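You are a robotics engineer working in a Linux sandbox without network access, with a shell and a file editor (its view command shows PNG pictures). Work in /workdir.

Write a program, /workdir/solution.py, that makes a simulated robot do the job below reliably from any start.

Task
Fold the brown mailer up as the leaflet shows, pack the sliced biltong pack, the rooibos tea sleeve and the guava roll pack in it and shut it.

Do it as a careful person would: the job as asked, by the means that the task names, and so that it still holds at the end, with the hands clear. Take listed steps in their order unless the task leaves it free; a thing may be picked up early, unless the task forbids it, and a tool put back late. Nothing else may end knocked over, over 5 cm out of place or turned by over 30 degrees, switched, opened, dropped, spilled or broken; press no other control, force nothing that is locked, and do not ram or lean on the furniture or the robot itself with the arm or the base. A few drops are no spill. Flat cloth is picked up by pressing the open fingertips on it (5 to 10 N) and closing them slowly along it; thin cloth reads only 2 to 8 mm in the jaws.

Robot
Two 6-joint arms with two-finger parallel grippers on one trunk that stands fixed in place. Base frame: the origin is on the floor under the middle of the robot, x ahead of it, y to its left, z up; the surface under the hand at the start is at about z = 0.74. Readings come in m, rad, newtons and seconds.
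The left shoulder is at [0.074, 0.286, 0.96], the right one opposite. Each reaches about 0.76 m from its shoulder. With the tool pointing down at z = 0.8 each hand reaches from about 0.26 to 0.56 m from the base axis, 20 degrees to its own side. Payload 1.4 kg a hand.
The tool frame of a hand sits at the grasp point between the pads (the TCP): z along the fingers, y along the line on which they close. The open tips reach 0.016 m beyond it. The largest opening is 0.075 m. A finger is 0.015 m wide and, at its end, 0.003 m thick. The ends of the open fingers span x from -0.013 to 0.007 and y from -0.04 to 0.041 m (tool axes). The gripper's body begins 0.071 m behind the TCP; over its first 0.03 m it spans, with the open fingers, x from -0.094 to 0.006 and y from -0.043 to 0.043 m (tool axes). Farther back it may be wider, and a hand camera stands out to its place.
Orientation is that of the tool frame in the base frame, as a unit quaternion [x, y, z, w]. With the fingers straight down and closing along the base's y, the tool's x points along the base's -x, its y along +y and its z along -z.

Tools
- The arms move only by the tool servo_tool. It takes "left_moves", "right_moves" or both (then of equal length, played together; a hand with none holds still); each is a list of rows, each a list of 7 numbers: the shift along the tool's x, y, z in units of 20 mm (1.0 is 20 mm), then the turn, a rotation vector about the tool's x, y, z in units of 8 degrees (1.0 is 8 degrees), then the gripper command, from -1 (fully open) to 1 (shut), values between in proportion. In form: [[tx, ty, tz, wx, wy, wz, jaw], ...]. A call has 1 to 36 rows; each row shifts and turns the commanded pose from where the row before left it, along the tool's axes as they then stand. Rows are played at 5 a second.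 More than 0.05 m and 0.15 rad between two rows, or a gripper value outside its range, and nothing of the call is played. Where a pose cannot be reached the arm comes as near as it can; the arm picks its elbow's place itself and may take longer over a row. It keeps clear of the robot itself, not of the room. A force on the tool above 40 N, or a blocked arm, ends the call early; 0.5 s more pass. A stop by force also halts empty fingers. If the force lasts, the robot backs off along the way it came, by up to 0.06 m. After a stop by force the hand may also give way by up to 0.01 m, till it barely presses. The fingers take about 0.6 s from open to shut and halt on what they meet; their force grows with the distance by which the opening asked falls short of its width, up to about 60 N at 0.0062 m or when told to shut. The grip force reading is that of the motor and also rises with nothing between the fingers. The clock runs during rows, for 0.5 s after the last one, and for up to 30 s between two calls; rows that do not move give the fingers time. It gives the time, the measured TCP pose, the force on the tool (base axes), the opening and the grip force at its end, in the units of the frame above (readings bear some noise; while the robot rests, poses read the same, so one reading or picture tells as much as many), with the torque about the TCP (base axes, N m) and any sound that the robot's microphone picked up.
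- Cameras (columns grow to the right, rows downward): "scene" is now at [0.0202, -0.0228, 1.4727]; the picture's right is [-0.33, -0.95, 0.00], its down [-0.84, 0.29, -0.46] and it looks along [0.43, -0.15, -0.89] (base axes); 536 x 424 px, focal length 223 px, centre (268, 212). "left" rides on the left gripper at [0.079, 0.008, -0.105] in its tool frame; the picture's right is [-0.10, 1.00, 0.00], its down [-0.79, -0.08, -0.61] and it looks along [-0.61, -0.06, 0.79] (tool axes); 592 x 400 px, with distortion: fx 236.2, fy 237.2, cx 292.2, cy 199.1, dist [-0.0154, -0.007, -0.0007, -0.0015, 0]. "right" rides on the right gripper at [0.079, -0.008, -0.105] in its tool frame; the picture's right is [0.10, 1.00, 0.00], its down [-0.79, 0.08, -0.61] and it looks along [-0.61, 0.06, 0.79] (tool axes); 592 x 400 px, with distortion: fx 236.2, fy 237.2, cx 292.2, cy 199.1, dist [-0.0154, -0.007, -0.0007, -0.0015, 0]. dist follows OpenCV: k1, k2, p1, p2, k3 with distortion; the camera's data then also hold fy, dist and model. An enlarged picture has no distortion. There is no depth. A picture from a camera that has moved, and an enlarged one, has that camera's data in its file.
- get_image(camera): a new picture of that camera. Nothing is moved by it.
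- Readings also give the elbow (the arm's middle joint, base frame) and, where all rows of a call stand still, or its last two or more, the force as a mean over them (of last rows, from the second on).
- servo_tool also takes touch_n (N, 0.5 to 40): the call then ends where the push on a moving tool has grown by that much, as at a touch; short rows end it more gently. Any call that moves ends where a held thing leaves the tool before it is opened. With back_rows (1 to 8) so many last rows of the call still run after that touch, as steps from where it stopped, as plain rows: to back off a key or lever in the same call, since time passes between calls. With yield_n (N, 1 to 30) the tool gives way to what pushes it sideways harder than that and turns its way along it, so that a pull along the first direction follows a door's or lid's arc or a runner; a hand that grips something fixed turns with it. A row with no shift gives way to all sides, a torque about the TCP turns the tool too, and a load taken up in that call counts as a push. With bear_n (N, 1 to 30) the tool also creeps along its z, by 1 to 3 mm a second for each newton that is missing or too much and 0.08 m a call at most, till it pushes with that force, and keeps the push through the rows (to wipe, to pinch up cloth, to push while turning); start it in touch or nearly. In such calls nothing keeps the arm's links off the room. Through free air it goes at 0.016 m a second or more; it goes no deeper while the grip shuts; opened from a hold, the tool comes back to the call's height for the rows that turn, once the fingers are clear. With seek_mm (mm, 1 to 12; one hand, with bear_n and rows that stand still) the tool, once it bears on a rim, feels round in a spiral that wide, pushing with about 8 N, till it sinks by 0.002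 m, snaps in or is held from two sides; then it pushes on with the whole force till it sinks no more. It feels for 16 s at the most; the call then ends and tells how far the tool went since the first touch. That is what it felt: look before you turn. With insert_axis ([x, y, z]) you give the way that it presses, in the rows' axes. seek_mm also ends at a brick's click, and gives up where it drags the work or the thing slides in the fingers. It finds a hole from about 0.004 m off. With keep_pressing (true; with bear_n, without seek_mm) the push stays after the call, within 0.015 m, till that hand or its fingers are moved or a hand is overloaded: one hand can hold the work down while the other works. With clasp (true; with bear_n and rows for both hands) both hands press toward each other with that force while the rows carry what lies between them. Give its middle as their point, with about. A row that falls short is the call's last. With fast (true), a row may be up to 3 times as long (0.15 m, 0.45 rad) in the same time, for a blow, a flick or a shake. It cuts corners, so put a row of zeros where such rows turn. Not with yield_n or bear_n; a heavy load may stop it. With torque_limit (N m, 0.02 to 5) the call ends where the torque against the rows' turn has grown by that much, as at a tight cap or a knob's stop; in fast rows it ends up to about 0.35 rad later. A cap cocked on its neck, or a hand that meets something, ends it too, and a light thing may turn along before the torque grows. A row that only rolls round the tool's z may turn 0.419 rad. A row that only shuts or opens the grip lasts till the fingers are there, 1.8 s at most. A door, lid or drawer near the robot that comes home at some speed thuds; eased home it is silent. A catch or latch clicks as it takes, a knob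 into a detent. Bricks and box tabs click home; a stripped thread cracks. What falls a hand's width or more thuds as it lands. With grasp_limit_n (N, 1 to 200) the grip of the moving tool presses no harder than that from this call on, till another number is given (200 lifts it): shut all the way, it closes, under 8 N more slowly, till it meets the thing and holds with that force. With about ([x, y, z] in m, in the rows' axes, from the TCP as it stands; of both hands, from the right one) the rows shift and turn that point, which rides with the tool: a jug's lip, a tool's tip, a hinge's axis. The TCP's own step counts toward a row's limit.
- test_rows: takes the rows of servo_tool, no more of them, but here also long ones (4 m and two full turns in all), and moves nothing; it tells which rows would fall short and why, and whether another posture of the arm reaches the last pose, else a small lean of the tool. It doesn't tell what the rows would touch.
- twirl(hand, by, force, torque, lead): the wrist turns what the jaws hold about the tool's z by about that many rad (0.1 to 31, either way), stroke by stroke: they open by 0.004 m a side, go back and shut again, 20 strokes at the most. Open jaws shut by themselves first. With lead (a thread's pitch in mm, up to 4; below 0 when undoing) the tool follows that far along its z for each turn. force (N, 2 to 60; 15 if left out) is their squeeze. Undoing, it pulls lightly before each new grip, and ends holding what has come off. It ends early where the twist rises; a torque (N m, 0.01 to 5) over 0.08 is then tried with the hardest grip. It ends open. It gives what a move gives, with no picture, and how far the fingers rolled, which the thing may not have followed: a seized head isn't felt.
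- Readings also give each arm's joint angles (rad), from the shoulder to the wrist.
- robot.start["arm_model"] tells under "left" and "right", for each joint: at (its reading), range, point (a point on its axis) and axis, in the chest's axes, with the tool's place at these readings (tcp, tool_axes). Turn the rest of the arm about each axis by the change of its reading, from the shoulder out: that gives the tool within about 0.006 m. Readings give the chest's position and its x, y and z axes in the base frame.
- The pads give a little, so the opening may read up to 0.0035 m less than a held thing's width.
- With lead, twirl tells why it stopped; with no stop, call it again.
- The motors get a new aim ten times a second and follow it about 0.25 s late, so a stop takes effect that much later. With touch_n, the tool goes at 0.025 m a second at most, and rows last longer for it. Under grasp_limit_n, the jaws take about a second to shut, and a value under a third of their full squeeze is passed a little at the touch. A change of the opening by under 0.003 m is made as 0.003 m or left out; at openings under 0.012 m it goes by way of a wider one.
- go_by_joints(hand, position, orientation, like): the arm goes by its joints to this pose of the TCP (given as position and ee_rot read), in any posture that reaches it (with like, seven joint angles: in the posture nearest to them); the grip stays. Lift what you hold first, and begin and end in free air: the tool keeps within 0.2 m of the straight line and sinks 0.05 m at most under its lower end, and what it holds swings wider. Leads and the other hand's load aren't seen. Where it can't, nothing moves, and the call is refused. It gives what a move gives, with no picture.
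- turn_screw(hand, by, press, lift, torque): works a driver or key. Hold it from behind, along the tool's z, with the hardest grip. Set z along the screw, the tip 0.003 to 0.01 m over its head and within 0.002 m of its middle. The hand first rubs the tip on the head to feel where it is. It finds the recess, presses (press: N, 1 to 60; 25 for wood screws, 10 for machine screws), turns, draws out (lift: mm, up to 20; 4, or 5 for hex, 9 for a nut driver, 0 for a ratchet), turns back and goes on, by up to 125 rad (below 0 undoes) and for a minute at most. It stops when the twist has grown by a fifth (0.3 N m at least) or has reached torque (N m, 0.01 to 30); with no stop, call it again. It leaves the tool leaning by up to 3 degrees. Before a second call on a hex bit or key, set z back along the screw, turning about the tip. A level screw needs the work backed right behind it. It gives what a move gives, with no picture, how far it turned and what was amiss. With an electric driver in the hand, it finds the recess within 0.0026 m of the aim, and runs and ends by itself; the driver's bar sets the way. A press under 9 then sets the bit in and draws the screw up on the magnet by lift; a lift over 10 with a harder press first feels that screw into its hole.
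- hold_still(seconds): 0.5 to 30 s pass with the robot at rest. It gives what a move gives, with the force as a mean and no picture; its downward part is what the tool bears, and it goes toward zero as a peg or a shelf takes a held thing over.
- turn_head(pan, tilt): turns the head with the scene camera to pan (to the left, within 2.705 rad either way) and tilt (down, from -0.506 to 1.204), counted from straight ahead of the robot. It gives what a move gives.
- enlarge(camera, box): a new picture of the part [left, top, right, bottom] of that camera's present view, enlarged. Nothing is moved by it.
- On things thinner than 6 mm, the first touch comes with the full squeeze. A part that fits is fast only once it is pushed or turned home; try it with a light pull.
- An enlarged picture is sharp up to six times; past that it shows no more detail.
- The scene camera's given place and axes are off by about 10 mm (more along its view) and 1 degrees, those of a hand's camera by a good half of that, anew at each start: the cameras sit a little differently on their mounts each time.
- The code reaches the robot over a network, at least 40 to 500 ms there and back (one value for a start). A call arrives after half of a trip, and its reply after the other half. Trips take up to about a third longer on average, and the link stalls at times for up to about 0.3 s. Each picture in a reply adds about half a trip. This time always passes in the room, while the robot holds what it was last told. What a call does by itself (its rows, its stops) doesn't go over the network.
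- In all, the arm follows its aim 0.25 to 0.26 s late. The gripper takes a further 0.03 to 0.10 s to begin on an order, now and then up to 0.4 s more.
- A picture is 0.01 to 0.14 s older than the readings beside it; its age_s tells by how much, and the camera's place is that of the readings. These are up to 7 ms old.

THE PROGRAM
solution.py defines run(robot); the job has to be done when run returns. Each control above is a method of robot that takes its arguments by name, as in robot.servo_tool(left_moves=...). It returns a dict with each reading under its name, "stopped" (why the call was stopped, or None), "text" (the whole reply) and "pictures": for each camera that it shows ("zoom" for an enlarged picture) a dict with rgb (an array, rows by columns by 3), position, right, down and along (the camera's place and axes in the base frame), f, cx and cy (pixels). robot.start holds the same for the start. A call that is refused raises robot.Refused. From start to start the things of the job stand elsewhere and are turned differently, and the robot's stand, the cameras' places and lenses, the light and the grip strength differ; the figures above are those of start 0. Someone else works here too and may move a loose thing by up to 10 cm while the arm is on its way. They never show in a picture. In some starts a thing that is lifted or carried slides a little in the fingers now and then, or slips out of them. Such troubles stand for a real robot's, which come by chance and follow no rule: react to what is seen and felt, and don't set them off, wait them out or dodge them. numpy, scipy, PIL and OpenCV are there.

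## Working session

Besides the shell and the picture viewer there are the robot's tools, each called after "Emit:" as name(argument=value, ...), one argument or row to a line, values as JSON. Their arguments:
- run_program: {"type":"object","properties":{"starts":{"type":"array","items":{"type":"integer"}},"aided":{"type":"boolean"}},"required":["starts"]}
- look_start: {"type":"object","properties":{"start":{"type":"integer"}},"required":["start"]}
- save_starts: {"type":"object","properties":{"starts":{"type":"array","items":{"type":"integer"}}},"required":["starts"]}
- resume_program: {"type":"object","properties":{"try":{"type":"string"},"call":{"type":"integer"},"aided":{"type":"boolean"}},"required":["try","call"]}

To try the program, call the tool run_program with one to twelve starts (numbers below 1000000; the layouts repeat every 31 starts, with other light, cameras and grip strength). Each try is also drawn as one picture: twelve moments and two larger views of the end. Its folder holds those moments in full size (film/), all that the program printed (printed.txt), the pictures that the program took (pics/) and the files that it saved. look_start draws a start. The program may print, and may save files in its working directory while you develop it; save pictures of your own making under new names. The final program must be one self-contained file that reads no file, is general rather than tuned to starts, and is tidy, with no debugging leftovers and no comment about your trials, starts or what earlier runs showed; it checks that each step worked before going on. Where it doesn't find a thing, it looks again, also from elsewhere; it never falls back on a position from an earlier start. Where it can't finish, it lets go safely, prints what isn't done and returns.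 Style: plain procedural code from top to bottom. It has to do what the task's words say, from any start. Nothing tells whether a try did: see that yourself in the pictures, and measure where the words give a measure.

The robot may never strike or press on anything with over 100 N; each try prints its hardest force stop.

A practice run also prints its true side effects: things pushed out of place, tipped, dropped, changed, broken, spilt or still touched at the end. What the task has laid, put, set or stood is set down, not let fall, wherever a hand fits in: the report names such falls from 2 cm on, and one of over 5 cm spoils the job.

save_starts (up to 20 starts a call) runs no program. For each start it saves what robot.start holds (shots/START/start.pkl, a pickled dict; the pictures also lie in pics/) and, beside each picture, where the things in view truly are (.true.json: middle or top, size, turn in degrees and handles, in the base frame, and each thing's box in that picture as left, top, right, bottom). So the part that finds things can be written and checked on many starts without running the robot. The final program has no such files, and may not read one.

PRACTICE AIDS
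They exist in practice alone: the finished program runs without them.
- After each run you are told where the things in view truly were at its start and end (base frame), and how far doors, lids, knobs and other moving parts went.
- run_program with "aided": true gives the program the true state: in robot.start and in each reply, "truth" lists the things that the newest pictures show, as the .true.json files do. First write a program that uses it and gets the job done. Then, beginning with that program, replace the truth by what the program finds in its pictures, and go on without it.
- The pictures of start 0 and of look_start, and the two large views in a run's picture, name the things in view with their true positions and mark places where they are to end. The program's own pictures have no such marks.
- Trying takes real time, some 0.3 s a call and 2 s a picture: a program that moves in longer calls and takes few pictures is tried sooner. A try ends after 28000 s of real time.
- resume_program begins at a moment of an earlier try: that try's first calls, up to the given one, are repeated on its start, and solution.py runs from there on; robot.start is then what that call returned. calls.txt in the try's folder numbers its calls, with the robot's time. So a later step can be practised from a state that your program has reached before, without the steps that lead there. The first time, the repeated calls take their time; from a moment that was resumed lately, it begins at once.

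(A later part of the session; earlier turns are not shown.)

```bash
cd /workdir; cat src/b_motion.py src/c_vision.py
```

```text
# ---------------------------------------------------------------- moving

STIFFNESS = vec(80, 80, 80, 13, 10, 10)
FRICTION = vec(0.15, 0.65, 0.45, 0.35, 0.35, 0.3)
NO_PUSH = np.zeros(6)


def call(name, **arguments):
    reply = getattr(job['robot'], name)(**arguments)
    if 'left_position' in reply:
        job['reply'] = reply
    return reply


def read_pose(hand):
    reply = job['reply']
    return pose(room_point(reply[hand + '_position']), Rotation.from_quat(reply[hand + '_ee_rot']).as_matrix())


def read_joints(hand):
    return inverse(hand, read_pose(hand))[0]


def read_width(hand):
    return job['reply'][hand + '_width'] * 1000


def hand_pose(hand):
    return true_pose(hand, read_joints(hand))


def take_over(hand):
    """Go on from where the arm now is."""
    q = read_joints(hand)
    width = job[hand]['width'] if hand in job else read_width(hand)
    job[hand] = {'sent': read_pose(hand), 'q': q, 'aim': q, 'drag': np.zeros(6), 'width': width, 'push': NO_PUSH}


def stretches(hand, way, by_joints):
    """The stretches of a way, each as (start, end) with a pose or joint angles, an opening and a push."""
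    arm = job[hand]
    places = [(arm['q'] if by_joints else true_pose(hand, arm['q']), arm['width'], arm['push'])]
    for frame, width, push in way:
        places.append((joints_for(hand, frame)[0] if by_joints else frame, width, push))
    return list(zip(places, places[1:]))


def between(hand, start, end, part):
    """Joint readings, opening and push part way along a stretch."""
    if start[0].ndim == 1:
        q = start[0] + (end[0] - start[0]) * part
    else:
        q = joints_for(hand, nudged(start[0], change_of(start[0], end[0]) * part))[0]
    q = np.clip(q, JOINT_LOW + 1, JOINT_HIGH - 1)
    return q, start[1] + (end[1] - start[1]) * part, start[2] + (end[2] - start[2]) * part


def rows_needed(hand, start, end, speed):
    frames = [forward(hand, between(hand, start, end, part)[0]) for part in (0, 0.25, 0.5, 0.75, 1)]
    changes = np.array([change_of(a, b) for a, b in zip(frames, frames[1:])])
    length = max(np.linalg.norm(changes[:, :3], axis=1).sum() + 2 * np.linalg.norm(end[2] - start[2]),
                 2.5 * np.linalg.norm(changes[:, 3:], axis=1).sum())
    touching = end[2].any() and not start[2].any()
    return max(1, int(np.ceil(length * 5 / (min(speed, 40) if touching else speed))))


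def next_state(hand, arm, q, width, push):
    """The pose to send so that the soft, sticky joints come to q and push with that force (N) and moment (N m)."""
    aim = q.copy()
    if push.any():
        slopes = jacobian(hand, q)
        aim += np.degrees((np.degrees(slopes[:3].T @ push[:3] / 1000) + slopes[3:].T @ push[3:]) / STIFFNESS)
    drag = np.clip(arm['drag'] + (aim - arm['aim']) / 0.1, -1, 1)
    sent = forward(hand, np.clip(aim + FRICTION * drag, JOINT_LOW, JOINT_HIGH))
    return {'sent': sent, 'q': q, 'aim': aim, 'drag': drag, 'width': width, 'push': push}


def move(ways, speed=100, by_joints=False, again=True, **options):
    """Take each hand through its list of (pose, opening, push), all hands in step, at about speed mm/s.

    Tells whether they got through; after a stop by force the rest is tried once more, slowly.
    """
    count = max(map(len, ways.values()))
    ways = {hand: way + way[-1:] * (count - len(way)) for hand, way in ways.items()}
    parts = {hand: stretches(hand, way, by_joints) for hand, way in ways.items()}
    states, heading_for = [{hand: job[hand] for hand in ways}], [0]
    for i in range(count):
        n = max(rows_needed(hand, *parts[hand][i], speed) for hand in ways)
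        for k in range(n):
            last = states[-1]
            state = {hand: next_state(hand, last[hand], *between(hand, *parts[hand][i], (k + 1) / n)) for hand in ways}
            changes = {hand: change_of(last[hand]['sent'], state[hand]['sent']) for hand in ways}
            size = max(max(np.linalg.norm(c[:3]) / 48, np.linalg.norm(c[3:]) / 8.3) for c in changes.values())
            pieces = max(1, int(np.ceil(size / (3 if speed > 110 else 1))))
            states += [{hand: {**state[hand], 'sent': nudged(last[hand]['sent'], changes[hand] * (j + 1) / pieces)}
                        for hand in ways} for j in range(pieces)]
            heading_for += [i] * pieces
    job['clicks'] = 0
    for first in range(0, len(states) - 1, 36):
        if not play(states[first:first + 37], {**options, 'fast': True} if speed > 110 else options):
            row = re.search(r'in row (\d+)', job['reply']['stopped'] or '')
            if not (row and again):
                return False
            rest = heading_for[min(first + int(row.group(1)), len(states) - 1)]
            return move({hand: way[rest:] for hand, way in ways.items()}, min(speed / 2, 60), by_joints, False, **options)
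    return True


def play(states, options):
    """Send the rows that lead through these states of the arms; tells whether all of them were played."""
    rows = {hand + '_moves': [] for hand in states[0]}
    for old, new in zip(states, states[1:]):
        for hand in new:
            change, back = change_of(old[hand]['sent'], new[hand]['sent']), old[hand]['sent'][:3, :3].T
            jaw = np.clip(1 - 2 * new[hand]['width'] / 75, -1, 1)
            rows[hand + '_moves'].append(np.r_[back @ change[:3] / 20, back @ change[3:] / 8, jaw].tolist())
    reply = call('servo_tool', **rows, **options)
    job['clicks'] += reply['text'].count('click')
    job.update(states[-1])
    if reply['stopped']:
        for hand in HANDS:
            take_over(hand)
        return False
    shortfalls = re.findall(r'(left|right) hand out of reach\D*(\d+).*?short by ([\d.]+) m', reply['text'])
    for hand, row, short in shortfalls:
        old, new = states[int(row) - 1], states[int(row)]
        change = change_of(old[hand]['sent'], new[hand]['sent'])
        part = max(0, 1 - 1000 * float(short) / max(np.linalg.norm(change[:3]), 1))
        job.update({other: new[other] for other in new if other not in [entry[0] for entry in shortfalls]})
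        job[hand] = {**new[hand], 'sent': nudged(old[hand]['sent'], change * part)}
    return not shortfalls


def aim(point, lean, camera, width=0.0, finger=0, push=(0, 0, 0), frame=np.eye(4)):
    """A waypoint that puts the fingertips at a point of some frame.

    The fingers lean from straight down by the vector lean (degrees, toward x and y), and the camera's side
    of the hand faces the bearing camera.  With finger 1 or -1, the point is for that finger's pad.
    """
    axes = turn(lean[1], -lean[0], 0) @ turn(0, 0, camera + 180) @ FLIP
    tool = pose(point, axes) @ pose((0, -finger * width / 2, -16))
    return frame @ tool, float(width), np.r_[frame[:3, :3] @ vec(*push), 0, 0, 0]


# ---------------------------------------------------------------- seeing

def camera_axes(picture):
    u, _, v = np.linalg.svd(np.c_[picture['right'], picture['down'], picture['along']])
    return u @ v


def mount(hand):
    """The pose that a hand's camera is said to have in the tool's frame."""
    s = -SIDE[hand]
    axes = camera_axes({'right': (-0.099 * s, 0.995, 0.0), 'down': (-0.785, -0.078 * s, -0.614),
                        'along': (-0.611, -0.061 * s, 0.789)})
    return pose((79, 8 * s, -105), axes)


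def camera_pose(view, mean):
    if view['source'] == 'scene':
        return nudged(view['given'], mean[PART['scene']])
    hand = view['source']
    return true_pose(hand, view['q'], mean) @ nudged(mount(hand), mean[PART[hand]][9:15])


def make_view(source, picture):
    """A picture without distortion, with its colour maps and what is needed to place its camera."""
    rgb = np.ascontiguousarray(picture['rgb'])
    lens = np.array([[picture['f'], 0, picture['cx'] - 0.5],
                     [0, picture.get('fy', picture['f']), picture['cy'] - 0.5], [0, 0, 1]])
    if 'dist' in picture:
        rgb = cv2.undistort(rgb, lens, np.array(picture['dist'], float))
    smooth = cv2.GaussianBlur(rgb.astype(np.float32), (0, 0), 0.8)
    log = np.log(smooth + 6)
    view = {'source': source, 'rgb': rgb, 'lens': lens, 'light': smooth.mean(2),
            'warm': log[..., 0] - log[..., 2], 'green': 2 * log[..., 1] - log[..., 0] - log[..., 2],
            'red over blue': smooth[..., 0] - smooth[..., 2],
            'given': pose(room_point(picture['position']), camera_axes(picture))}
    if source != 'scene':
        view['q'] = read_joints(source)
    add_colours(view)
    view['edges'] = card_edges(view)
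    return view


def photo(source):
    return make_view(source, call('get_image', camera=source)['pictures'][source])


def close_up(points):
    """An enlarged picture of the part of the scene that holds these points."""
    scene = job['scene']
    size = vec(*scene['light'].shape[::-1])
    pixels = project(scene, scene['given'], np.array(points, float))[0]
    half = size / 2 * np.clip((np.ptp(pixels, axis=0) / size).max(), 0.2, 0.99)
    middle = np.clip((pixels.min(0) + pixels.max(0)) / 2, half, size - half)
    box = np.r_[middle - half, middle + half].round().astype(int).tolist()
    return make_view('scene', call('enlarge', camera='scene', box=box)['pictures']['zoom'])


def project(view, camera, points):
    local = (points - camera[:3, 3]) @ camera[:3, :3] @ view['lens'].T
    return local[..., :2] / np.maximum(local[..., 2:], 1), local[..., 2]


def sample(image, pixels):
    values = map_coordinates(image, pixels.reshape(-1, 2).T[::-1], order=1, mode='nearest')
    return values.reshape(pixels.shape[:-1])


def seen(view, colour, points):
    """How much the view shows of a colour at points of the room; not a number where it doesn't look."""
    pixels, depths = project(view, camera_pose(view, job['mean']), points)
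    inside = (depths > 20) & (pixels > 4).all(-1) & (pixels < vec(*view['light'].shape[::-1]) - 5).all(-1)
    return np.where(inside, sample(view[colour], pixels), np.nan)


def ramp(values, zero, one):
    return np.clip((values - zero) / (one - zero), 0, 1)


def add_colours(view):
    """Maps from 0 to 1 of the colours that tell the things apart, judged against the blue table."""
    maps = np.array([view['warm'], view['green'], view['light']])
    table = (view['warm'] < -0.15) & (view['light'] > 35)
    usual = np.median(maps[:, table], axis=1) if table.sum() > 500 else (-0.42, 0.09, 110)
    warm, green, light = maps[0] - usual[0], maps[1] - usual[1], maps[2] / usual[2]
    view['blue'] = ramp(maps[0] / usual[0], 0.3, 0.6) * ramp(light, 0.2, 0.35)
    view['card'] = ramp(warm, 0.45, 0.55) * ramp(green, -0.13, -0.05) * ramp(light, 0.4, 0.6)
    view['red'] = ramp(warm - green, 1.5, 1.8)
    view['pink'] = ramp(warm, 0.45, 0.6) * ramp(green, -0.07, -0.17) * (1 - view['red'])
    view['black'] = ramp(light, 0.75, 0.5) * (1 - view['blue']) * (1 - view['red'])
    view['ground'] = np.maximum(view['blue'], view['card'])


def card_edges(view):
    """Pixels where brown card borders on the blue table, and the outward normal at each."""
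    warm, green, light = view['warm'], view['green'], view['light']
    du, dv = (cv2.Sobel(view['red over blue'], cv2.CV_32F, *order) / 8 for order in ((1, 0), (0, 1)))
    slope = np.hypot(du, dv)
    v, u = (index + 3 for index in np.nonzero(((slope > 3) & (warm > -0.25))[3:-3, 3:-3]))
    if not len(u):
        return np.zeros((0, 2)), np.zeros((0, 2))
    pixels = np.c_[u, v].astype(float)
    normals = -np.c_[du[v, u], dv[v, u]] / slope[v, u][:, None]
    before, here, after = sample(slope, pixels - normals), slope[v, u], sample(slope, pixels + normals)
    keep = (here >= before) & (here > after)
    pixels += normals * np.clip((before - after) / (2 * np.minimum(before - 2 * here + after, -1e-3)),
                                -0.5, 0.5)[:, None]
    for distance in (2.5, 4.5):
        inside = pixels - distance * normals
        keep &= (sample(warm, inside) > 0.12) & (sample(green, inside) > -0.04) & (sample(light, inside) > 30)
    keep &= np.min([sample(warm, pixels + distance * normals) for distance in (2, 3.5, 5, 7)], 0) < -0.12
    return pixels[keep], normals[keep]


def rim_of(outlines, step=2.5):
    """Points along closed outlines, and the direction at each."""
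    points, directions = [], []
    for outline in outlines:
        for a, b in zip(outline, outline[1:] + outline[:1]):
            a, b = vec(*a, 0), vec(*b, 0)
            n = int(round(np.linalg.norm(b - a) / step))
            points += [a + (b - a) * (k + 0.5) / n for k in range(n)]
            directions += [unit(b - a) for _ in range(n)]
    return np.array(points), np.array(directions)


RIMS = {name: rim_of([panel[3]] + (SLOTS if name == 'floor' else [])) for name, panel in PANELS.items()}


def paint(mask, view, camera, corners, value):
    """Fill the picture of a flat shape, cut off where it passes behind the camera."""
    depths = (corners - camera[:3, 3]) @ camera[:3, 2] - 10
    kept = []
    for a, b, near, far in zip(corners, np.roll(corners, -1, 0), depths, np.roll(depths, -1)):
        if near > 0:
            kept.append(a)
        if near * far < 0:
            kept.append(a + (b - a) * near / (near - far))
    if len(kept) > 2:
        pixels = project(view, camera, np.array(kept))[0]
        cv2.fillPoly(mask, [np.round(pixels * 16).astype(np.int32)], value, shift=4)


def silhouette(view, camera, box):
    """Points of the box's outline in a view: their panels, places, pixels and outward normals."""
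    mask = np.zeros(view['light'].shape, np.uint8)
    panels, points, ahead = [], [], []
    for index, (name, frame) in enumerate(panel_frames(box).items()):
        face = THICK / 2 * np.sign((camera[:3, 3] - frame[:3, 3]) @ frame[:3, 2])
        for outline, value in [(PANELS[name][3], 1)] + [(slot, 0) for slot in SLOTS if name == 'floor']:
            paint(mask, view, camera, apply(frame, [(x, y, face) for x, y in outline]), value)
        rim, directions = RIMS[name]
        panels.append(np.full(len(rim), index))
        points.append(apply(frame, rim + (0, 0, face)))
        ahead.append(apply(frame, rim + directions + (0, 0, face)))
    panels, points = np.concatenate(panels), np.vstack(points)
    pixels, depths = project(view, camera, points)
    along = project(view, camera, np.vstack(ahead))[0] - pixels
    normals = np.c_[along[:, 1], -along[:, 0]] / (np.linalg.norm(along, axis=1)[:, None] + 1e-9)
    one, other = (sample(mask.astype(np.float32), pixels + s * 1.8 * normals) for s in (1, -1))
    normals[one > other] *= -1
    keep = (abs(one - other) > 0.5) & (depths > 20) & (pixels > -40).all(1) & (pixels < vec(*mask.shape[::-1]) + 40).all(1)
    return panels[keep], points[keep], pixels[keep], normals[keep]


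def carried_by():
    """Which creases each panel turns with."""
    table = np.zeros((len(PANELS), len(CREASES)))
    for row, name in enumerate(PANELS):
        while name != 'floor':
            table[row, CREASES.index(name)] = 1
            name = PANELS[name][0]
    return table


CARRIED_BY = carried_by()


def pixel_slopes(view, camera, box, panels, points, normals):
    """How far outline points move along their normals for a unit change of the camera and of the box."""
    here = project(view, camera, points)[0]
    pull = np.array([((project(view, camera, points + 0.01 * e)[0] - here) * normals).sum(1) * 100
                     for e in np.eye(3)]).T
    frames = panel_frames(box)
    columns = [-pull, -np.radians(np.cross(points - camera[:3, 3], pull)), pull[:, :2],
               np.radians(np.cross(points - frames['floor'][:3, 3], pull))[:, 2]]
    for index, name in enumerate(CREASES):
        _, point, axis, _ = PANELS[name]
        lever = np.cross(points - apply(frames[name], (*point, 0)), pull)
        columns.append(np.radians(lever @ frames[name][:3, :3] @ vec(*axis, 0)) * CARRIED_BY[panels, index])
    return np.column_stack(columns)


def changed(camera, box, change):
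    return nudged(camera, change[:6]), {key: box[key] + value for key, value in zip(BOX_KEYS, change[6:])}


def match_outline(view, camera, box, spread, change, scale):
    """Refine a change of camera and box till the box's outline lies on the picture's edges."""
    edges, edge_normals = view['edges']
    prior = np.linalg.inv(spread)
    weight, hits = prior, 0
    for scale in np.maximum(scale * 0.72 ** np.arange(int(np.log(scale) / 0.33) + 4), 1):
        state = changed(camera, box, change)
        panels, points, pixels, normals = silhouette(view, *state)
        if min(len(pixels), len(edges)) < 10:
            break
        distances, nearest = cKDTree(np.c_[pixels, normals * (2 * scale + 4)]).query(
            np.c_[edges, edge_normals * (2 * scale + 4)])
        close = distances < 3 * scale + 4
        nearest = nearest[close]
        misses = ((pixels[nearest] - edges[close]) * normals[nearest]).sum(1)
        slopes = pixel_slopes(view, *state, panels[nearest], points[nearest], normals[nearest])
        trust = 1 / (1 + (misses / scale) ** 2) ** 2 / (3 * scale) ** 2
        weight = slopes.T @ (slopes * trust[:, None]) + prior
        change = change - np.linalg.solve(weight, slopes.T @ (trust * misses) + prior @ change)
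        hits = int((abs(misses) < 1.5).sum())
    return change, np.linalg.inv(weight), hits


def best_guess(view, camera, box, spread):
    """Of many likely changes of camera and box, the one whose outline lies nearest to the picture's edges."""
    edges, edge_normals = view['edges']
    panels, points, pixels, normals = (part[::2] for part in silhouette(view, camera, box))
    if min(len(pixels), len(edges)) < 10:
        return np.zeros(len(spread)), 1
    height, width = view['light'].shape
    nearness = np.empty((8, height + 2, width + 2), np.float32)
    for k in range(8):
        free = np.ones((height, width), np.uint8)
        u, v = np.round(edges[edge_normals @ vec(cos(45 * k), sin(45 * k)) > 0.8]).astype(int).T
        free[v, u] = 0
        nearness[k] = np.pad(np.exp(-np.minimum(cv2.distanceTransform(free, cv2.DIST_L2, 3), 50) ** 2 / 72), 1)
    sectors = np.round(np.degrees(np.arctan2(normals[:, 1], normals[:, 0])) / 45).astype(int) % 8
    draws = np.random.default_rng(0).normal(size=(4000, len(spread))) * np.linspace(0, 1.5, 4000)[:, None] ** 0.3
    tries = draws @ np.linalg.cholesky(spread).T
    du, dv = (tries @ pixel_slopes(view, camera, box, panels, points, np.tile(e, (len(points), 1))).T
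              for e in np.eye(2))
    u = np.clip(np.round(pixels[:, 0] + du), -1, width).astype(int) + 1
    v = np.clip(np.round(pixels[:, 1] + dv), -1, height).astype(int) + 1
    scores = nearness[sectors, v, u].sum(1)
    return tries[scores.argmax()], float(np.clip(np.median(np.hypot(du, dv)), 3, 12))


def observe(view, least=0.4):
    """Update the belief from a view of the box; tells whether the box's outline was found in it."""
    mean, spread = job['mean'], job['spread']
    camera, box = camera_pose(view, mean), the_box()
    link = np.zeros((25, len(mean)))
    link[6:, PART['box']] = np.eye(19)
    for i in range(len(mean))[PART[view['source']]]:
        link[:6, i] = change_of(camera, camera_pose(view, mean + 0.01 * np.eye(len(mean))[i])) * 100
    jitter = 0.1 if view['source'] == 'scene' else 1.0
    doubt = link @ spread @ link.T + np.diag(np.r_[jitter * vec(0.8, 0.8, 0.8, 0.25, 0.25, 0.25), [0.01] * 19] ** 2)
    guess, scale = best_guess(view, camera, box, doubt)
    change, after, hits = max((match_outline(view, camera, box, doubt, start, scale) for start in (0 * guess, guess)),
                              key=lambda result: result[2] - result[0] @ np.linalg.solve(doubt, result[0]))
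    view['fit'] = changed(camera, box, change) + (hits, change, np.sqrt(np.diag(doubt)))
    if hits < max(40, least * len(view['edges'][0])):
        return False
    gain = spread @ link.T @ np.linalg.inv(doubt)
    job['mean'] = mean + gain @ change
    job['spread'] = spread - gain @ (doubt - after) @ gain.T
    return True
```

```bash
cd /workdir; cat src/cc_find.py src/d_setup.py; cat dev/harness.py dev/b.sh dev/h7.py dev/pk.py dev/pk2.py dev/lay.py dev/L.py dev/g2.py
```

```text
# ---------------------------------------------------------------- finding things

PACKS = {'sliced biltong pack': (140, 56, 17), 'rooibos tea sleeve': (125, 54, 18), 'guava roll pack': (115, 44, 17)}
OWN_COLOUR = dict(zip(PACKS, ('black', 'red', 'pink')))
CELL = 6
GRID = np.stack(np.meshgrid(np.arange(60, 960, CELL), np.arange(-810, 810, CELL), [0], indexing='ij'), -1)[:, :, 0]


def from_above(view, colour, height=0):
    return np.nan_to_num(seen(view, colour, GRID + vec(0, 0, height))).astype(np.float32)


def spot_frame(spot):
    return pose((spot[0], spot[1], 0), turn(0, 0, spot[2]))


def find_blank(view):
    """Search a view for the flat blank; gives its place, or None."""
    fit = from_above(view, 'card') - from_above(view, 'blue')
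    best = (0,)
    for yaw in range(0, 360, 5):
        shape = np.zeros((121, 121), np.uint8)
        for panel in PANELS.values():
            corners = apply(spot_frame((0, 0, yaw)), [(x, y, 0) for x, y in panel[3]])[:, 1::-1] / CELL + 60
            cv2.fillPoly(shape, [np.round(corners * 16).astype(np.int32)], 1, shift=4)
        ring = cv2.dilate(shape, np.ones((9, 9))) - shape
        scores = cv2.filter2D(fit, -1, (shape / shape.sum() - ring / ring.sum()) / 2, borderType=cv2.BORDER_CONSTANT)
        best = max(best, (scores.max(), *GRID.reshape(-1, 3)[scores.argmax(), :2], yaw))
    return dict(zip(('x', 'y', 'yaw'), best[1:])) if best[0] > 0.4 else None


def side_scores(view, name, spots, reach):
    """For each spot (x, y, yaw) and each side of a pack there, how well that side parts its colour from the ground."""
    length, width, height = PACKS[name]
    steps = np.linspace(-0.4, 0.4, 5)
    rim = np.r_[steps * length + 0.5j * width, steps * 1j * width + length / 2]
    normals = np.repeat([1j, 1, -1j, -1], 5)
    heading = np.exp(1j * np.radians(spots[:, 2:]))
    rim, normals = spots[:, :1] + 1j * spots[:, 1:2] + np.r_[rim, -rim] * heading, normals * heading
    eye = camera_pose(view, job['mean'])[:2, 3] @ (1, 1j)
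    heights = height * (((eye - rim) / normals).real < 0)
    scores = 0
    for offset in (0.5 * reach, reach):
        inner, outer = (np.stack([p.real, p.imag, heights], -1) for p in (rim - offset * normals, rim + offset * normals))
        scores = scores + np.nan_to_num(seen(view, OWN_COLOUR[name], inner) * seen(view, 'ground', outer)) / 2
    return scores.reshape(-1, 4, 5).mean(2)


def looks_like(name, share):
    """Whether these shares of colours on a pack's top are those of the named one."""
    biltong = (share['black'] > 0.15) & (share['card'] > 0.08) & (share['pink'] + share['red'] < 0.25)
    rooibos = (share['red'] > 0.25) & (share['pink'] + share['red'] > 0.5)
    guava = (share['pink'] > 0.6) & (share['red'] < 0.25)
    return (share['blue'] < 0.2) & dict(zip(PACKS, (biltong, rooibos, guava)))[name]


def find_pack(view, name):
    """Search a view for a pack lying on the table; gives how well it fits and its spot (x, y, yaw)."""
    length, width, height = PACKS[name]
    colours = ('blue', 'card', 'pink', 'red', 'black')
    likely = looks_like(name, {colour: cv2.blur(from_above(view, colour, height), (7, 7)) for colour in colours})
    spots = np.array([(x, y, yaw) for x, y, _ in GRID[likely] for yaw in range(0, 180, 10)], float)
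    if not len(spots):
        return 0, None
    spot = spots[side_scores(view, name, spots, 9).sum(1).argmax()]
    around = np.stack(np.meshgrid(*[np.arange(-3, 4)] * 3), -1).reshape(-1, 3)
    for step, reach in ((2, 6), (1, 4), (0.6, 3)):
        scores = side_scores(view, name, spot + step * around, reach).mean(1)
        spot = spot + step * around[scores > scores.max() - 0.02].mean(0)
    top = apply(spot_frame(spot), [(x * length, y * width, height) for x in np.linspace(-0.4, 0.4, 17)
                                   for y in np.linspace(-0.4, 0.4, 9)])
    if not looks_like(name, {colour: np.nan_to_num(seen(view, colour, top)).mean() for colour in colours}):
        return 0, None
    return np.sort(side_scores(view, name, spot[None], 9)[0]) @ (0.25, 0.5, 0.25, 0), spot


# ---------------------------------------------------------------- getting ready

def own_side(hand, x, y, z, lean_x=0, lean_in=0, camera=180, width=0):
    """A waypoint in the room, given as for the left hand and mirrored for the right one."""
    s = -SIDE[hand]
    return aim((x, s * y, z), (lean_x, -s * lean_in), s * camera, width)


def eased(waypoint, back=0.0, up=0.0, width=None):
    """A waypoint without its push, drawn back along the fingers and raised."""
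    frame = pose((0, 0, up)) @ waypoint[0] @ pose((0, 0, -back))
    return frame, waypoint[1] if width is None else float(width), NO_PUSH


def here(hand):
    return true_pose(hand, job[hand]['q']), job[hand]['width'], NO_PUSH


def above(waypoint, height):
    return eased(waypoint, up=max(0, height - apply(waypoint[0], (0, 0, 16))[2]))


def go_to(targets, height=60):
    """Take hands up from where they are and across to points above their targets."""
    move({hand: [here(hand), above(here(hand), height), above(target, height)] for hand, target in targets.items()},
         250, by_joints=True)


def stand_back(hands=HANDS, posture=(330, 300, 170, 0, 15, 160), height=110):
    go_to({hand: own_side(hand, *posture) for hand in hands}, height)


def wake_up():
    """Send both arms to a known pose beside the work and turn the head to the table."""
    for hand in HANDS:
        frame = own_side(hand, 330, 330, 190)[0]
        call('go_by_joints', hand=hand, position=((frame[:3, 3] + (0, 0, TABLE_HEIGHT)) / 1000).tolist(),
             orientation=Rotation.from_matrix(frame[:3, :3]).as_quat().tolist(),
             like=job['reply'][hand + '_joint angles'])
        take_over(hand)
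        q = inverse(hand, frame)[0]
        job[hand].update(sent=frame, q=q, aim=q)
    call('turn_head', pan=0.0, tilt=1.1)


def locate_blank():
    """Find the flat blank anew."""
    job['scene'] = photo('scene')
    place = find_blank(job['scene'])
    if place is None:
        raise GiveUp('the flat mailer was not found')
    expect({'x': place['x'], 'y': place['y']}, 20)
    expect({'yaw': wrap(place['yaw'] + 90) - 90}, 4)
    observe(job['scene'])


def calibrate():
    """Look at the flat blank from many postures to learn where the hands truly are."""
    for posture in ((330, 140, 120, 0, 0, 180), (400, 120, 90, 0, 25, 90), (450, 130, 100, 25, 15, 130),
                    (330, 100, 70, 0, 45, 180), (430, 150, 90, -10, 10, 60), (390, 110, 60, 35, 15, 170)):
        move({hand: [own_side(hand, *posture)] for hand in HANDS}, 250, by_joints=True)
        for hand in HANDS:
            observe(photo(hand))


# ---------------------------------------------------------------- laying the blank square

WORK_PLACE = {'x': 400, 'y': 15, 'yaw': -90}
TURNING_POINT = vec(425, 20, 0)
BLANK_MIDDLE = vec(0, 40, 0)


def next_stroke(box):
    """The shift of the blank's middle, and the turn about it, that take it on toward the work place."""
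    angle = wrap(WORK_PLACE['yaw'] - box['yaw'])
    goal = TURNING_POINT if abs(angle) > 45 else apply(box_frame(WORK_PLACE), BLANK_MIDDLE)
    shift = goal - apply(box_frame(box), BLANK_MIDDLE)
    distance = np.linalg.norm(shift)
    most = np.interp(distance, (50, 100), (45, 12))
    return shift * min(1, 80 / max(distance, 1)), np.clip(angle, -most, most)


def pressing(hand, point, push=(0, 0, 0)):
    """Shut fingertips on a point of the room, leaning away from the shoulder as far as is needed to reach it."""
    out = (point - shoulder(hand))[:2]
    lean = np.interp(np.linalg.norm(out), (360, 440, 520, 600), (10, 18, 30, 42))
    return aim(point, lean * unit(out), 180 + 15 * SIDE[hand], push=push)


def drag_blank(shift, angle):
    """Slide the blank under two pressing hands; they go farther, as they slip on it."""
    middle = apply(box_frame(the_box()), BLANK_MIDDLE)
    shift, angle = 1.1 * shift + 7 * shift / max(np.linalg.norm(shift), 7), 1.4 * angle + np.clip(3 * angle, -9, 9)
    grasp = np.clip(vec(410, 0, 0) - middle - shift / 2, -35, 35) + vec(0, 0, THICK)
    ways = {}
    for hand in HANDS:
        spoke = grasp + turn(0, 0, -angle / 2) @ vec(0, -95 * SIDE[hand], 0)
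        points = [middle + shift * part + turn(0, 0, angle * part) @ spoke for part in np.linspace(0, 1, 5)]
        pulls = [3 * unit(b - a + 1e-6) - vec(0, 0, 7) for a, b in zip(points, points[1:])]
        first, last = pressing(hand, points[0]), pressing(hand, points[-1])
        ways[hand] = ([eased(first, up=8), pressing(hand, points[0], (0, 0, -7))]
                      + [pressing(hand, point, pull) for point, pull in zip(points, pulls[:1] + pulls)]
                      + [pressing(hand, points[-1], (0, 0, -7)), last, eased(last, up=25)])
    go_to({hand: way[0] for hand, way in ways.items()}, 50)
    move(ways, 70)


def lay_square():
    """Bring the flat blank to the work place, with its front wall toward the robot."""
    for stroke in range(20):
        shift, angle = next_stroke(the_box())
        if np.linalg.norm(shift) < 10 and abs(angle) < 3 + stroke / 6:
            return
        before = true_box()
        drag_blank(shift, angle)
        stand_back(height=50)
        locate_blank()
        b = T('dragged'); print('      wanted', shift[:2], round(angle), 'got', (apply(box_frame(b), BLANK_MIDDLE) - apply(box_frame(before), BLANK_MIDDLE))[:2], round(wrap(b['yaw'] - before['yaw'])))
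    raise GiveUp('the flat mailer could not be laid square')


# ======== development harness
import builtins, pickle, os, sys
np.set_printoptions(precision=1, suppress=True, linewidth=220)
_log = open('log.txt', 'w')
def print(*a, **k): builtins.print(*a, file=_log, flush=True, **k)
_call, _observe, _move, _make_view = call, observe, move, make_view
TRACK = []
TN = {'front wall': 'front', 'back wall': 'back', 'lid': 'lid', 'tuck flap': 'flap'}
for _h in HANDS: TN.update({f'{_h} {a}': f'{_h} {b}' for a, b in (('outer wall', 'outer'), ('wall top', 'top'), ('inner wall', 'inner'), ('front ear',) * 2, ('back ear',) * 2, ('lid wing', 'wing'))})
def true_box(things=None):
    T = {t['name']: t for t in (things or job.get('truth', []))}; box = job.setdefault('tbox', {k: 0. for k in BOX_KEYS}); m = T.get('brown mailer')
    for n, k in TN.items():
        if 'brown mailer ' + n in T: box[k] = T['brown mailer ' + n]['now']
    if m:
        box.update(x=m['centre'][0] * 1000, y=m['centre'][1] * 1000, yaw=m['yaw']); job['ttilt'] = (m['tilt'], round(m['centre'][2] * 1000 - 741))
        A = [(0, 0)]; B = [m['centre'][:2]]
        for n, k in TN.items():
            t = T.get('brown mailer ' + n)
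            if t and 'pivot' in t and PANELS[k][0] == 'floor': A.append(PANELS[k][1]); B.append(t['pivot'][:2])
        if len(A) > 3:
            A = np.array(A) @ [1, 1j]; B = np.array(B) @ [1000, 1000j]; e = ((B - B.mean()) * (A - A.mean()).conj()).sum(); box['yaw'] = np.degrees(np.angle(e))
    return dict(box)
def call(name, **k):
    r = _call(name, **k); job['n'] = job.get('n', 0) + 1
    if 'truth' in r: job['truth'] = r['truth']; true_box()
    if name == 'servo_tool':
        extra = [l for l in r['text'].split('\n') if l and not l.startswith(('left_', 'right_', 'clock', 'chest', 'head', 'stops so', 'stopped in')) and 'joints allow' not in l]
        if r['stopped'] or extra: print(f'  ![{job["n"]}]', r['stopped'], extra)
    return r
def move(ways, *a, **k):
    for h, w in ways.items():
        m = min(joints_for(h, p[0])[1] for p in w)
        if m < 1.5: print(f'  IK [{job.get("n",0)+1}]', h, round(m, 1), min((joints_for(h, p[0]) for p in w), key=lambda t: t[1])[0])
    ok = _move(ways, *a, **k)
    for h in ways: TRACK.append((job['n'], h, job[h]['q'], job[h]['aim'], job[h]['drag'], job[h]['sent'], job[h]['push'], read_joints(h), job['reply'][h + '_contact_force'], job['reply'][h + '_moment']))
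    return ok
def overlay(view, camera, box, scale=1):
    im = cv2.resize(view['rgb'], None, fx=scale, fy=scale, interpolation=cv2.INTER_CUBIC)
    for u, v in view['edges'][0]: cv2.circle(im, (int((u + .5) * scale), int((v + .5) * scale)), 0, (0, 255, 0), -1)
    for u, v in silhouette(view, camera, box)[2]: cv2.circle(im, (int((u + .5) * scale), int((v + .5) * scale)), 0 if scale < 1.5 else 1, (255, 0, 0), -1)
    return im
def observe(view, *a, **k):
    pickle.dump({'view': {n: view[n] for n in ('source', 'rgb', 'lens', 'given', 'q') if n in view}, 'mean': job['mean'], 'spread': job['spread'], 'tbox': dict(job.get('tbox', {}))}, open(f'obs{job["n"]:03d}.pkl', 'wb'))
    ok = _observe(view, *a, **k); c, b, hits, ch, sd = view['fit']
    print(f'  obs[{job["n"]}] {view["source"][0]} {"ok" if ok else "BAD"} {hits}/{len(view["edges"][0])} cam{ch[:6]} box{ch[6:9]}', ' '.join(f'{short(n)}={b[n]:.0f}' for n, s in zip(CREASES, sd[9:]) if s > 1.5))
    cv2.imwrite(f'obs{job["n"]:03d}.jpg', overlay(view, c, b)[..., ::-1])
    return ok
def short(n): return n if ' ' not in n else n[0].upper() + ''.join(w[0] for w in n.split()[1:])
def T(tag='', hands=()):
    b = true_box(); o = f'[{job.get("n")}] {tag} ({b["x"]:.0f},{b["y"]:.0f},{b["yaw"]:.1f})' + (f' tilt{job["ttilt"]}' if job.get('ttilt', (0, 0))[0] else '') + ' ' + ' '.join(f'{short(n)}={b[n]:.0f}' for n in CREASES if abs(b[n]) >= 1.5)
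    F = np.linalg.inv(box_frame(b if b['x'] else the_box()))
    for h in hands:
        o += f' | {h[0]} tip{apply(F @ hand_pose(h), (0, 0, 16))} e{F[:3, :3] @ (hand_pose(h) - true_pose(h, job[h]["q"]))[:3, 3]} F{F[:3, :3] @ vec(*job["reply"][h + "_contact_force"])} w{read_width(h):.1f}'
    print(o); return b
def use_truth(place=True, creases=True):
    b = true_box()
    if place: expect({k: b[k] for k in ('x', 'y')}, 0.4); expect({'yaw': b['yaw']}, 0.2)
    if creases: expect({k: b[k] for k in CREASES}, 0.2)
def checkpoint(tag=''):
    pickle.dump({k: v for k, v in job.items() if k not in ('robot', 'reply')}, open(f'state{job["n"]:03d}.pkl', 'wb')); print(f'== checkpoint {job["n"]} {tag} t={job["reply"]["clock"]:.0f}')
def begin(robot):
    job.clear(); job.update(robot=robot, reply=robot.start, n=0)
    if 'STATE' in globals():
        import base64; job.update(pickle.loads(base64.b64decode(STATE)))
        if 'left_position' not in robot.start: job['reply'] = robot.hold_still(seconds=0.5); job['n'] += 1
        return True
    job['truth'] = robot.start.get('truth', []); first_belief()
    for h in HANDS: take_over(h)
    return False
def zoom(point=None, half=70):
    b = the_box(); c = job['scene']; p = vec(b['x'], b['y'], 40) if point is None else apply(box_frame(b), point)
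    (u, v), _ = project(c, c['given'], p); hh = half * 424 / 536; u = np.clip(u, half, 536 - half); v = np.clip(v, hh, 424 - hh)
    return call('enlarge', camera='scene', box=[int(u - half), int(v - hh), int(u + half), int(v + hh)])['pictures']['zoom']
def SH(*a, **k): pass
def stepwise():
    """play every multi-waypoint move one waypoint at a time, with a report"""
    global move
    whole = move
    def move(ways, *a, **k):
        n = max(map(len, ways.values())); ok = True
        if n < 4 or k.get('grasp_limit_n'): return whole(ways, *a, **k)
        for i in range(n):
            ok = whole({h: [w[min(i, len(w) - 1)]] for h, w in ways.items()}, *a, **k); T(f'.{i}', list(ways))
            if not ok: break
        return ok
def keep(view, tag):
    pickle.dump({'view': {n: view[n] for n in ('source', 'rgb', 'lens', 'given', 'q') if n in view}, 'mean': job['mean'], 'truth': job.get('truth')}, open(f'{tag}{job["n"]:03d}.pkl', 'wb')); return view
def ERR(tag=''):
    b, t = the_box(), true_box(); print(f'  ERR {tag}', vec(*[wrap(b[k] - t[k]) for k in ('x', 'y', 'yaw')]), ' '.join(f'{short(n)}:{b[n]:.0f}/{t[n]:.0f}' for n in CREASES if abs(b[n] - t[n]) > 4))
#!/bin/bash
# b.sh [-s STATEFILE] files... : build solution.py from src + harness + files
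cd /workdir; S=""
if [ "$1" = "-s" ]; then S="$2"; shift 2; fi
cat src/a_base.py src/b_motion.py src/c_vision.py src/cc_find.py $(ls src/[d-y]_*.py 2>/dev/null) dev/harness.py > solution.py
if [ -n "$S" ]; then echo "STATE='$(base64 -w0 $S)'" >> solution.py; fi
cat "$@" >> solution.py
python -m py_compile solution.py
def run(robot):
    begin(robot); wake_up(); locate_blank(); T('start'); ERR()
    calibrate(); ERR('cal'); checkpoint()
    for posture in ((260,460,210,10,0,170),(330,300,170,0,0,180)):
        stand_back(posture=posture)
        for h in HANDS:
            s=-SIDE[h]; keep(close_up([(x,s*y,0) for x in (170,720) for y in (100,620)]),'pk'); keep(photo(h),'pk')
    try: lay_square()
    except GiveUp as e: print(e)
    ERR('end'); checkpoint()
exec(open('/workdir/dev/env2.py').read())
import pickle
NAMES={'sliced biltong pack':'biltong','rooibos tea sleeve':'rooibos','guava roll pack':'guava'}
def shots():
    for i in range(31):
        st=pickle.load(open(f'/workdir/shots/{i}/start.pkl','rb')); job['reply']=st
        for cam in st['pictures']:
            T=json.load(open(f'/workdir/shots/{i}/pics/000_{cam}.true.json'))['things']
            yield i,cam,make_view(cam,st['pictures'][cam]),{NAMES.get(t['name'],t['name']):t for t in T}
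exec(open('/workdir/dev/pk.py').read())
exec(open('/workdir/dev/lay.py').read().split("if __name__")[0])
import sys
first_belief(); ims=[]
for d in sorted(glob.glob(f'/workdir/runs/{sys.argv[1]}_*')):
    i=int(d.split('start')[1])%31; print('start',i)
    for f in sorted(glob.glob(d+'/pk*.pkl')):
        D=pickle.load(open(f,'rb')); job['mean']=D['mean']; v=load_view(D); o=f'  {v["source"][0]}'; im=v['rgb'].copy()
        for n,k in NAMES.items():
            sc,sp=find_pack(v,n); t=LAY[i][k]
            if sp is not None:
                e=vec(sp[0]-t[0],sp[1]-t[1],wrap(sp[2]-t[2],180)); o+=f' | {k[:3]} {sc:.2f} {e.round().astype(int)}'
                L,W,H=PACKS[n]; px=project(v,camera_pose(v,job['mean']),apply(spot_frame(sp),[(a*L/2,b*W/2,H) for a,b in ((1,1),(1,-1),(-1,-1),(-1,1))]))[0]
                cv2.polylines(im,[px.round().astype(np.int32)],True,(0,255,0),1)
        print(o,end=''); ims.append(cv2.resize(im,(335,240),interpolation=cv2.INTER_AREA))
    print()
ims=ims[:16]
Image.fromarray(np.vstack([np.hstack(ims[4*j:4*j+4]) for j in range(4)])).save('/workdir/pics/m.png')
import json,glob,numpy as np
LAY={}
for i in range(31):
    T={}
    for f in glob.glob(f'/workdir/shots/{i}/**/*.true.json',recursive=True):
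        for t in json.load(open(f))['things']: T[t['name']]=t
    LAY[i]={k:(T[n]['centre'][0]*1000,T[n]['centre'][1]*1000,T[n]['yaw']) for k,n in (('box','brown mailer'),('biltong','sliced biltong pack'),('rooibos','rooibos tea sleeve'),('guava','guava roll pack')) if n in T}
if __name__=='__main__':
    for i,l in LAY.items(): print(i,' '.join(f'{k[:3]}({v[0]:.0f},{v[1]:.0f},{v[2]:.0f})' for k,v in l.items()))
import sys
exec(open('/workdir/dev/env2.py').read()); exec(open('/workdir/dev/sim.py').read())
for _f in sys.argv[1].split(','): exec(open(f'/workdir/dev/{_f}.py').read())
exec(sys.argv[2])
if 's' in globals() and hasattr(s,'save'): s.save()
def tray(x=395,y=0,**k):
    return local(x=x,y=y,tray=1,packs={n:(x,y,90) for n in PACKS_SIM},**k)
def lid_state(x=405,**k):
    s=local(x=x,y=0,tray=1,packs={n:(x,0,90) for n in PACKS_SIM} if k.pop('full',1) else {},sets={'left wing':93,'right wing':93},**k); take_flap('left'); return s
```

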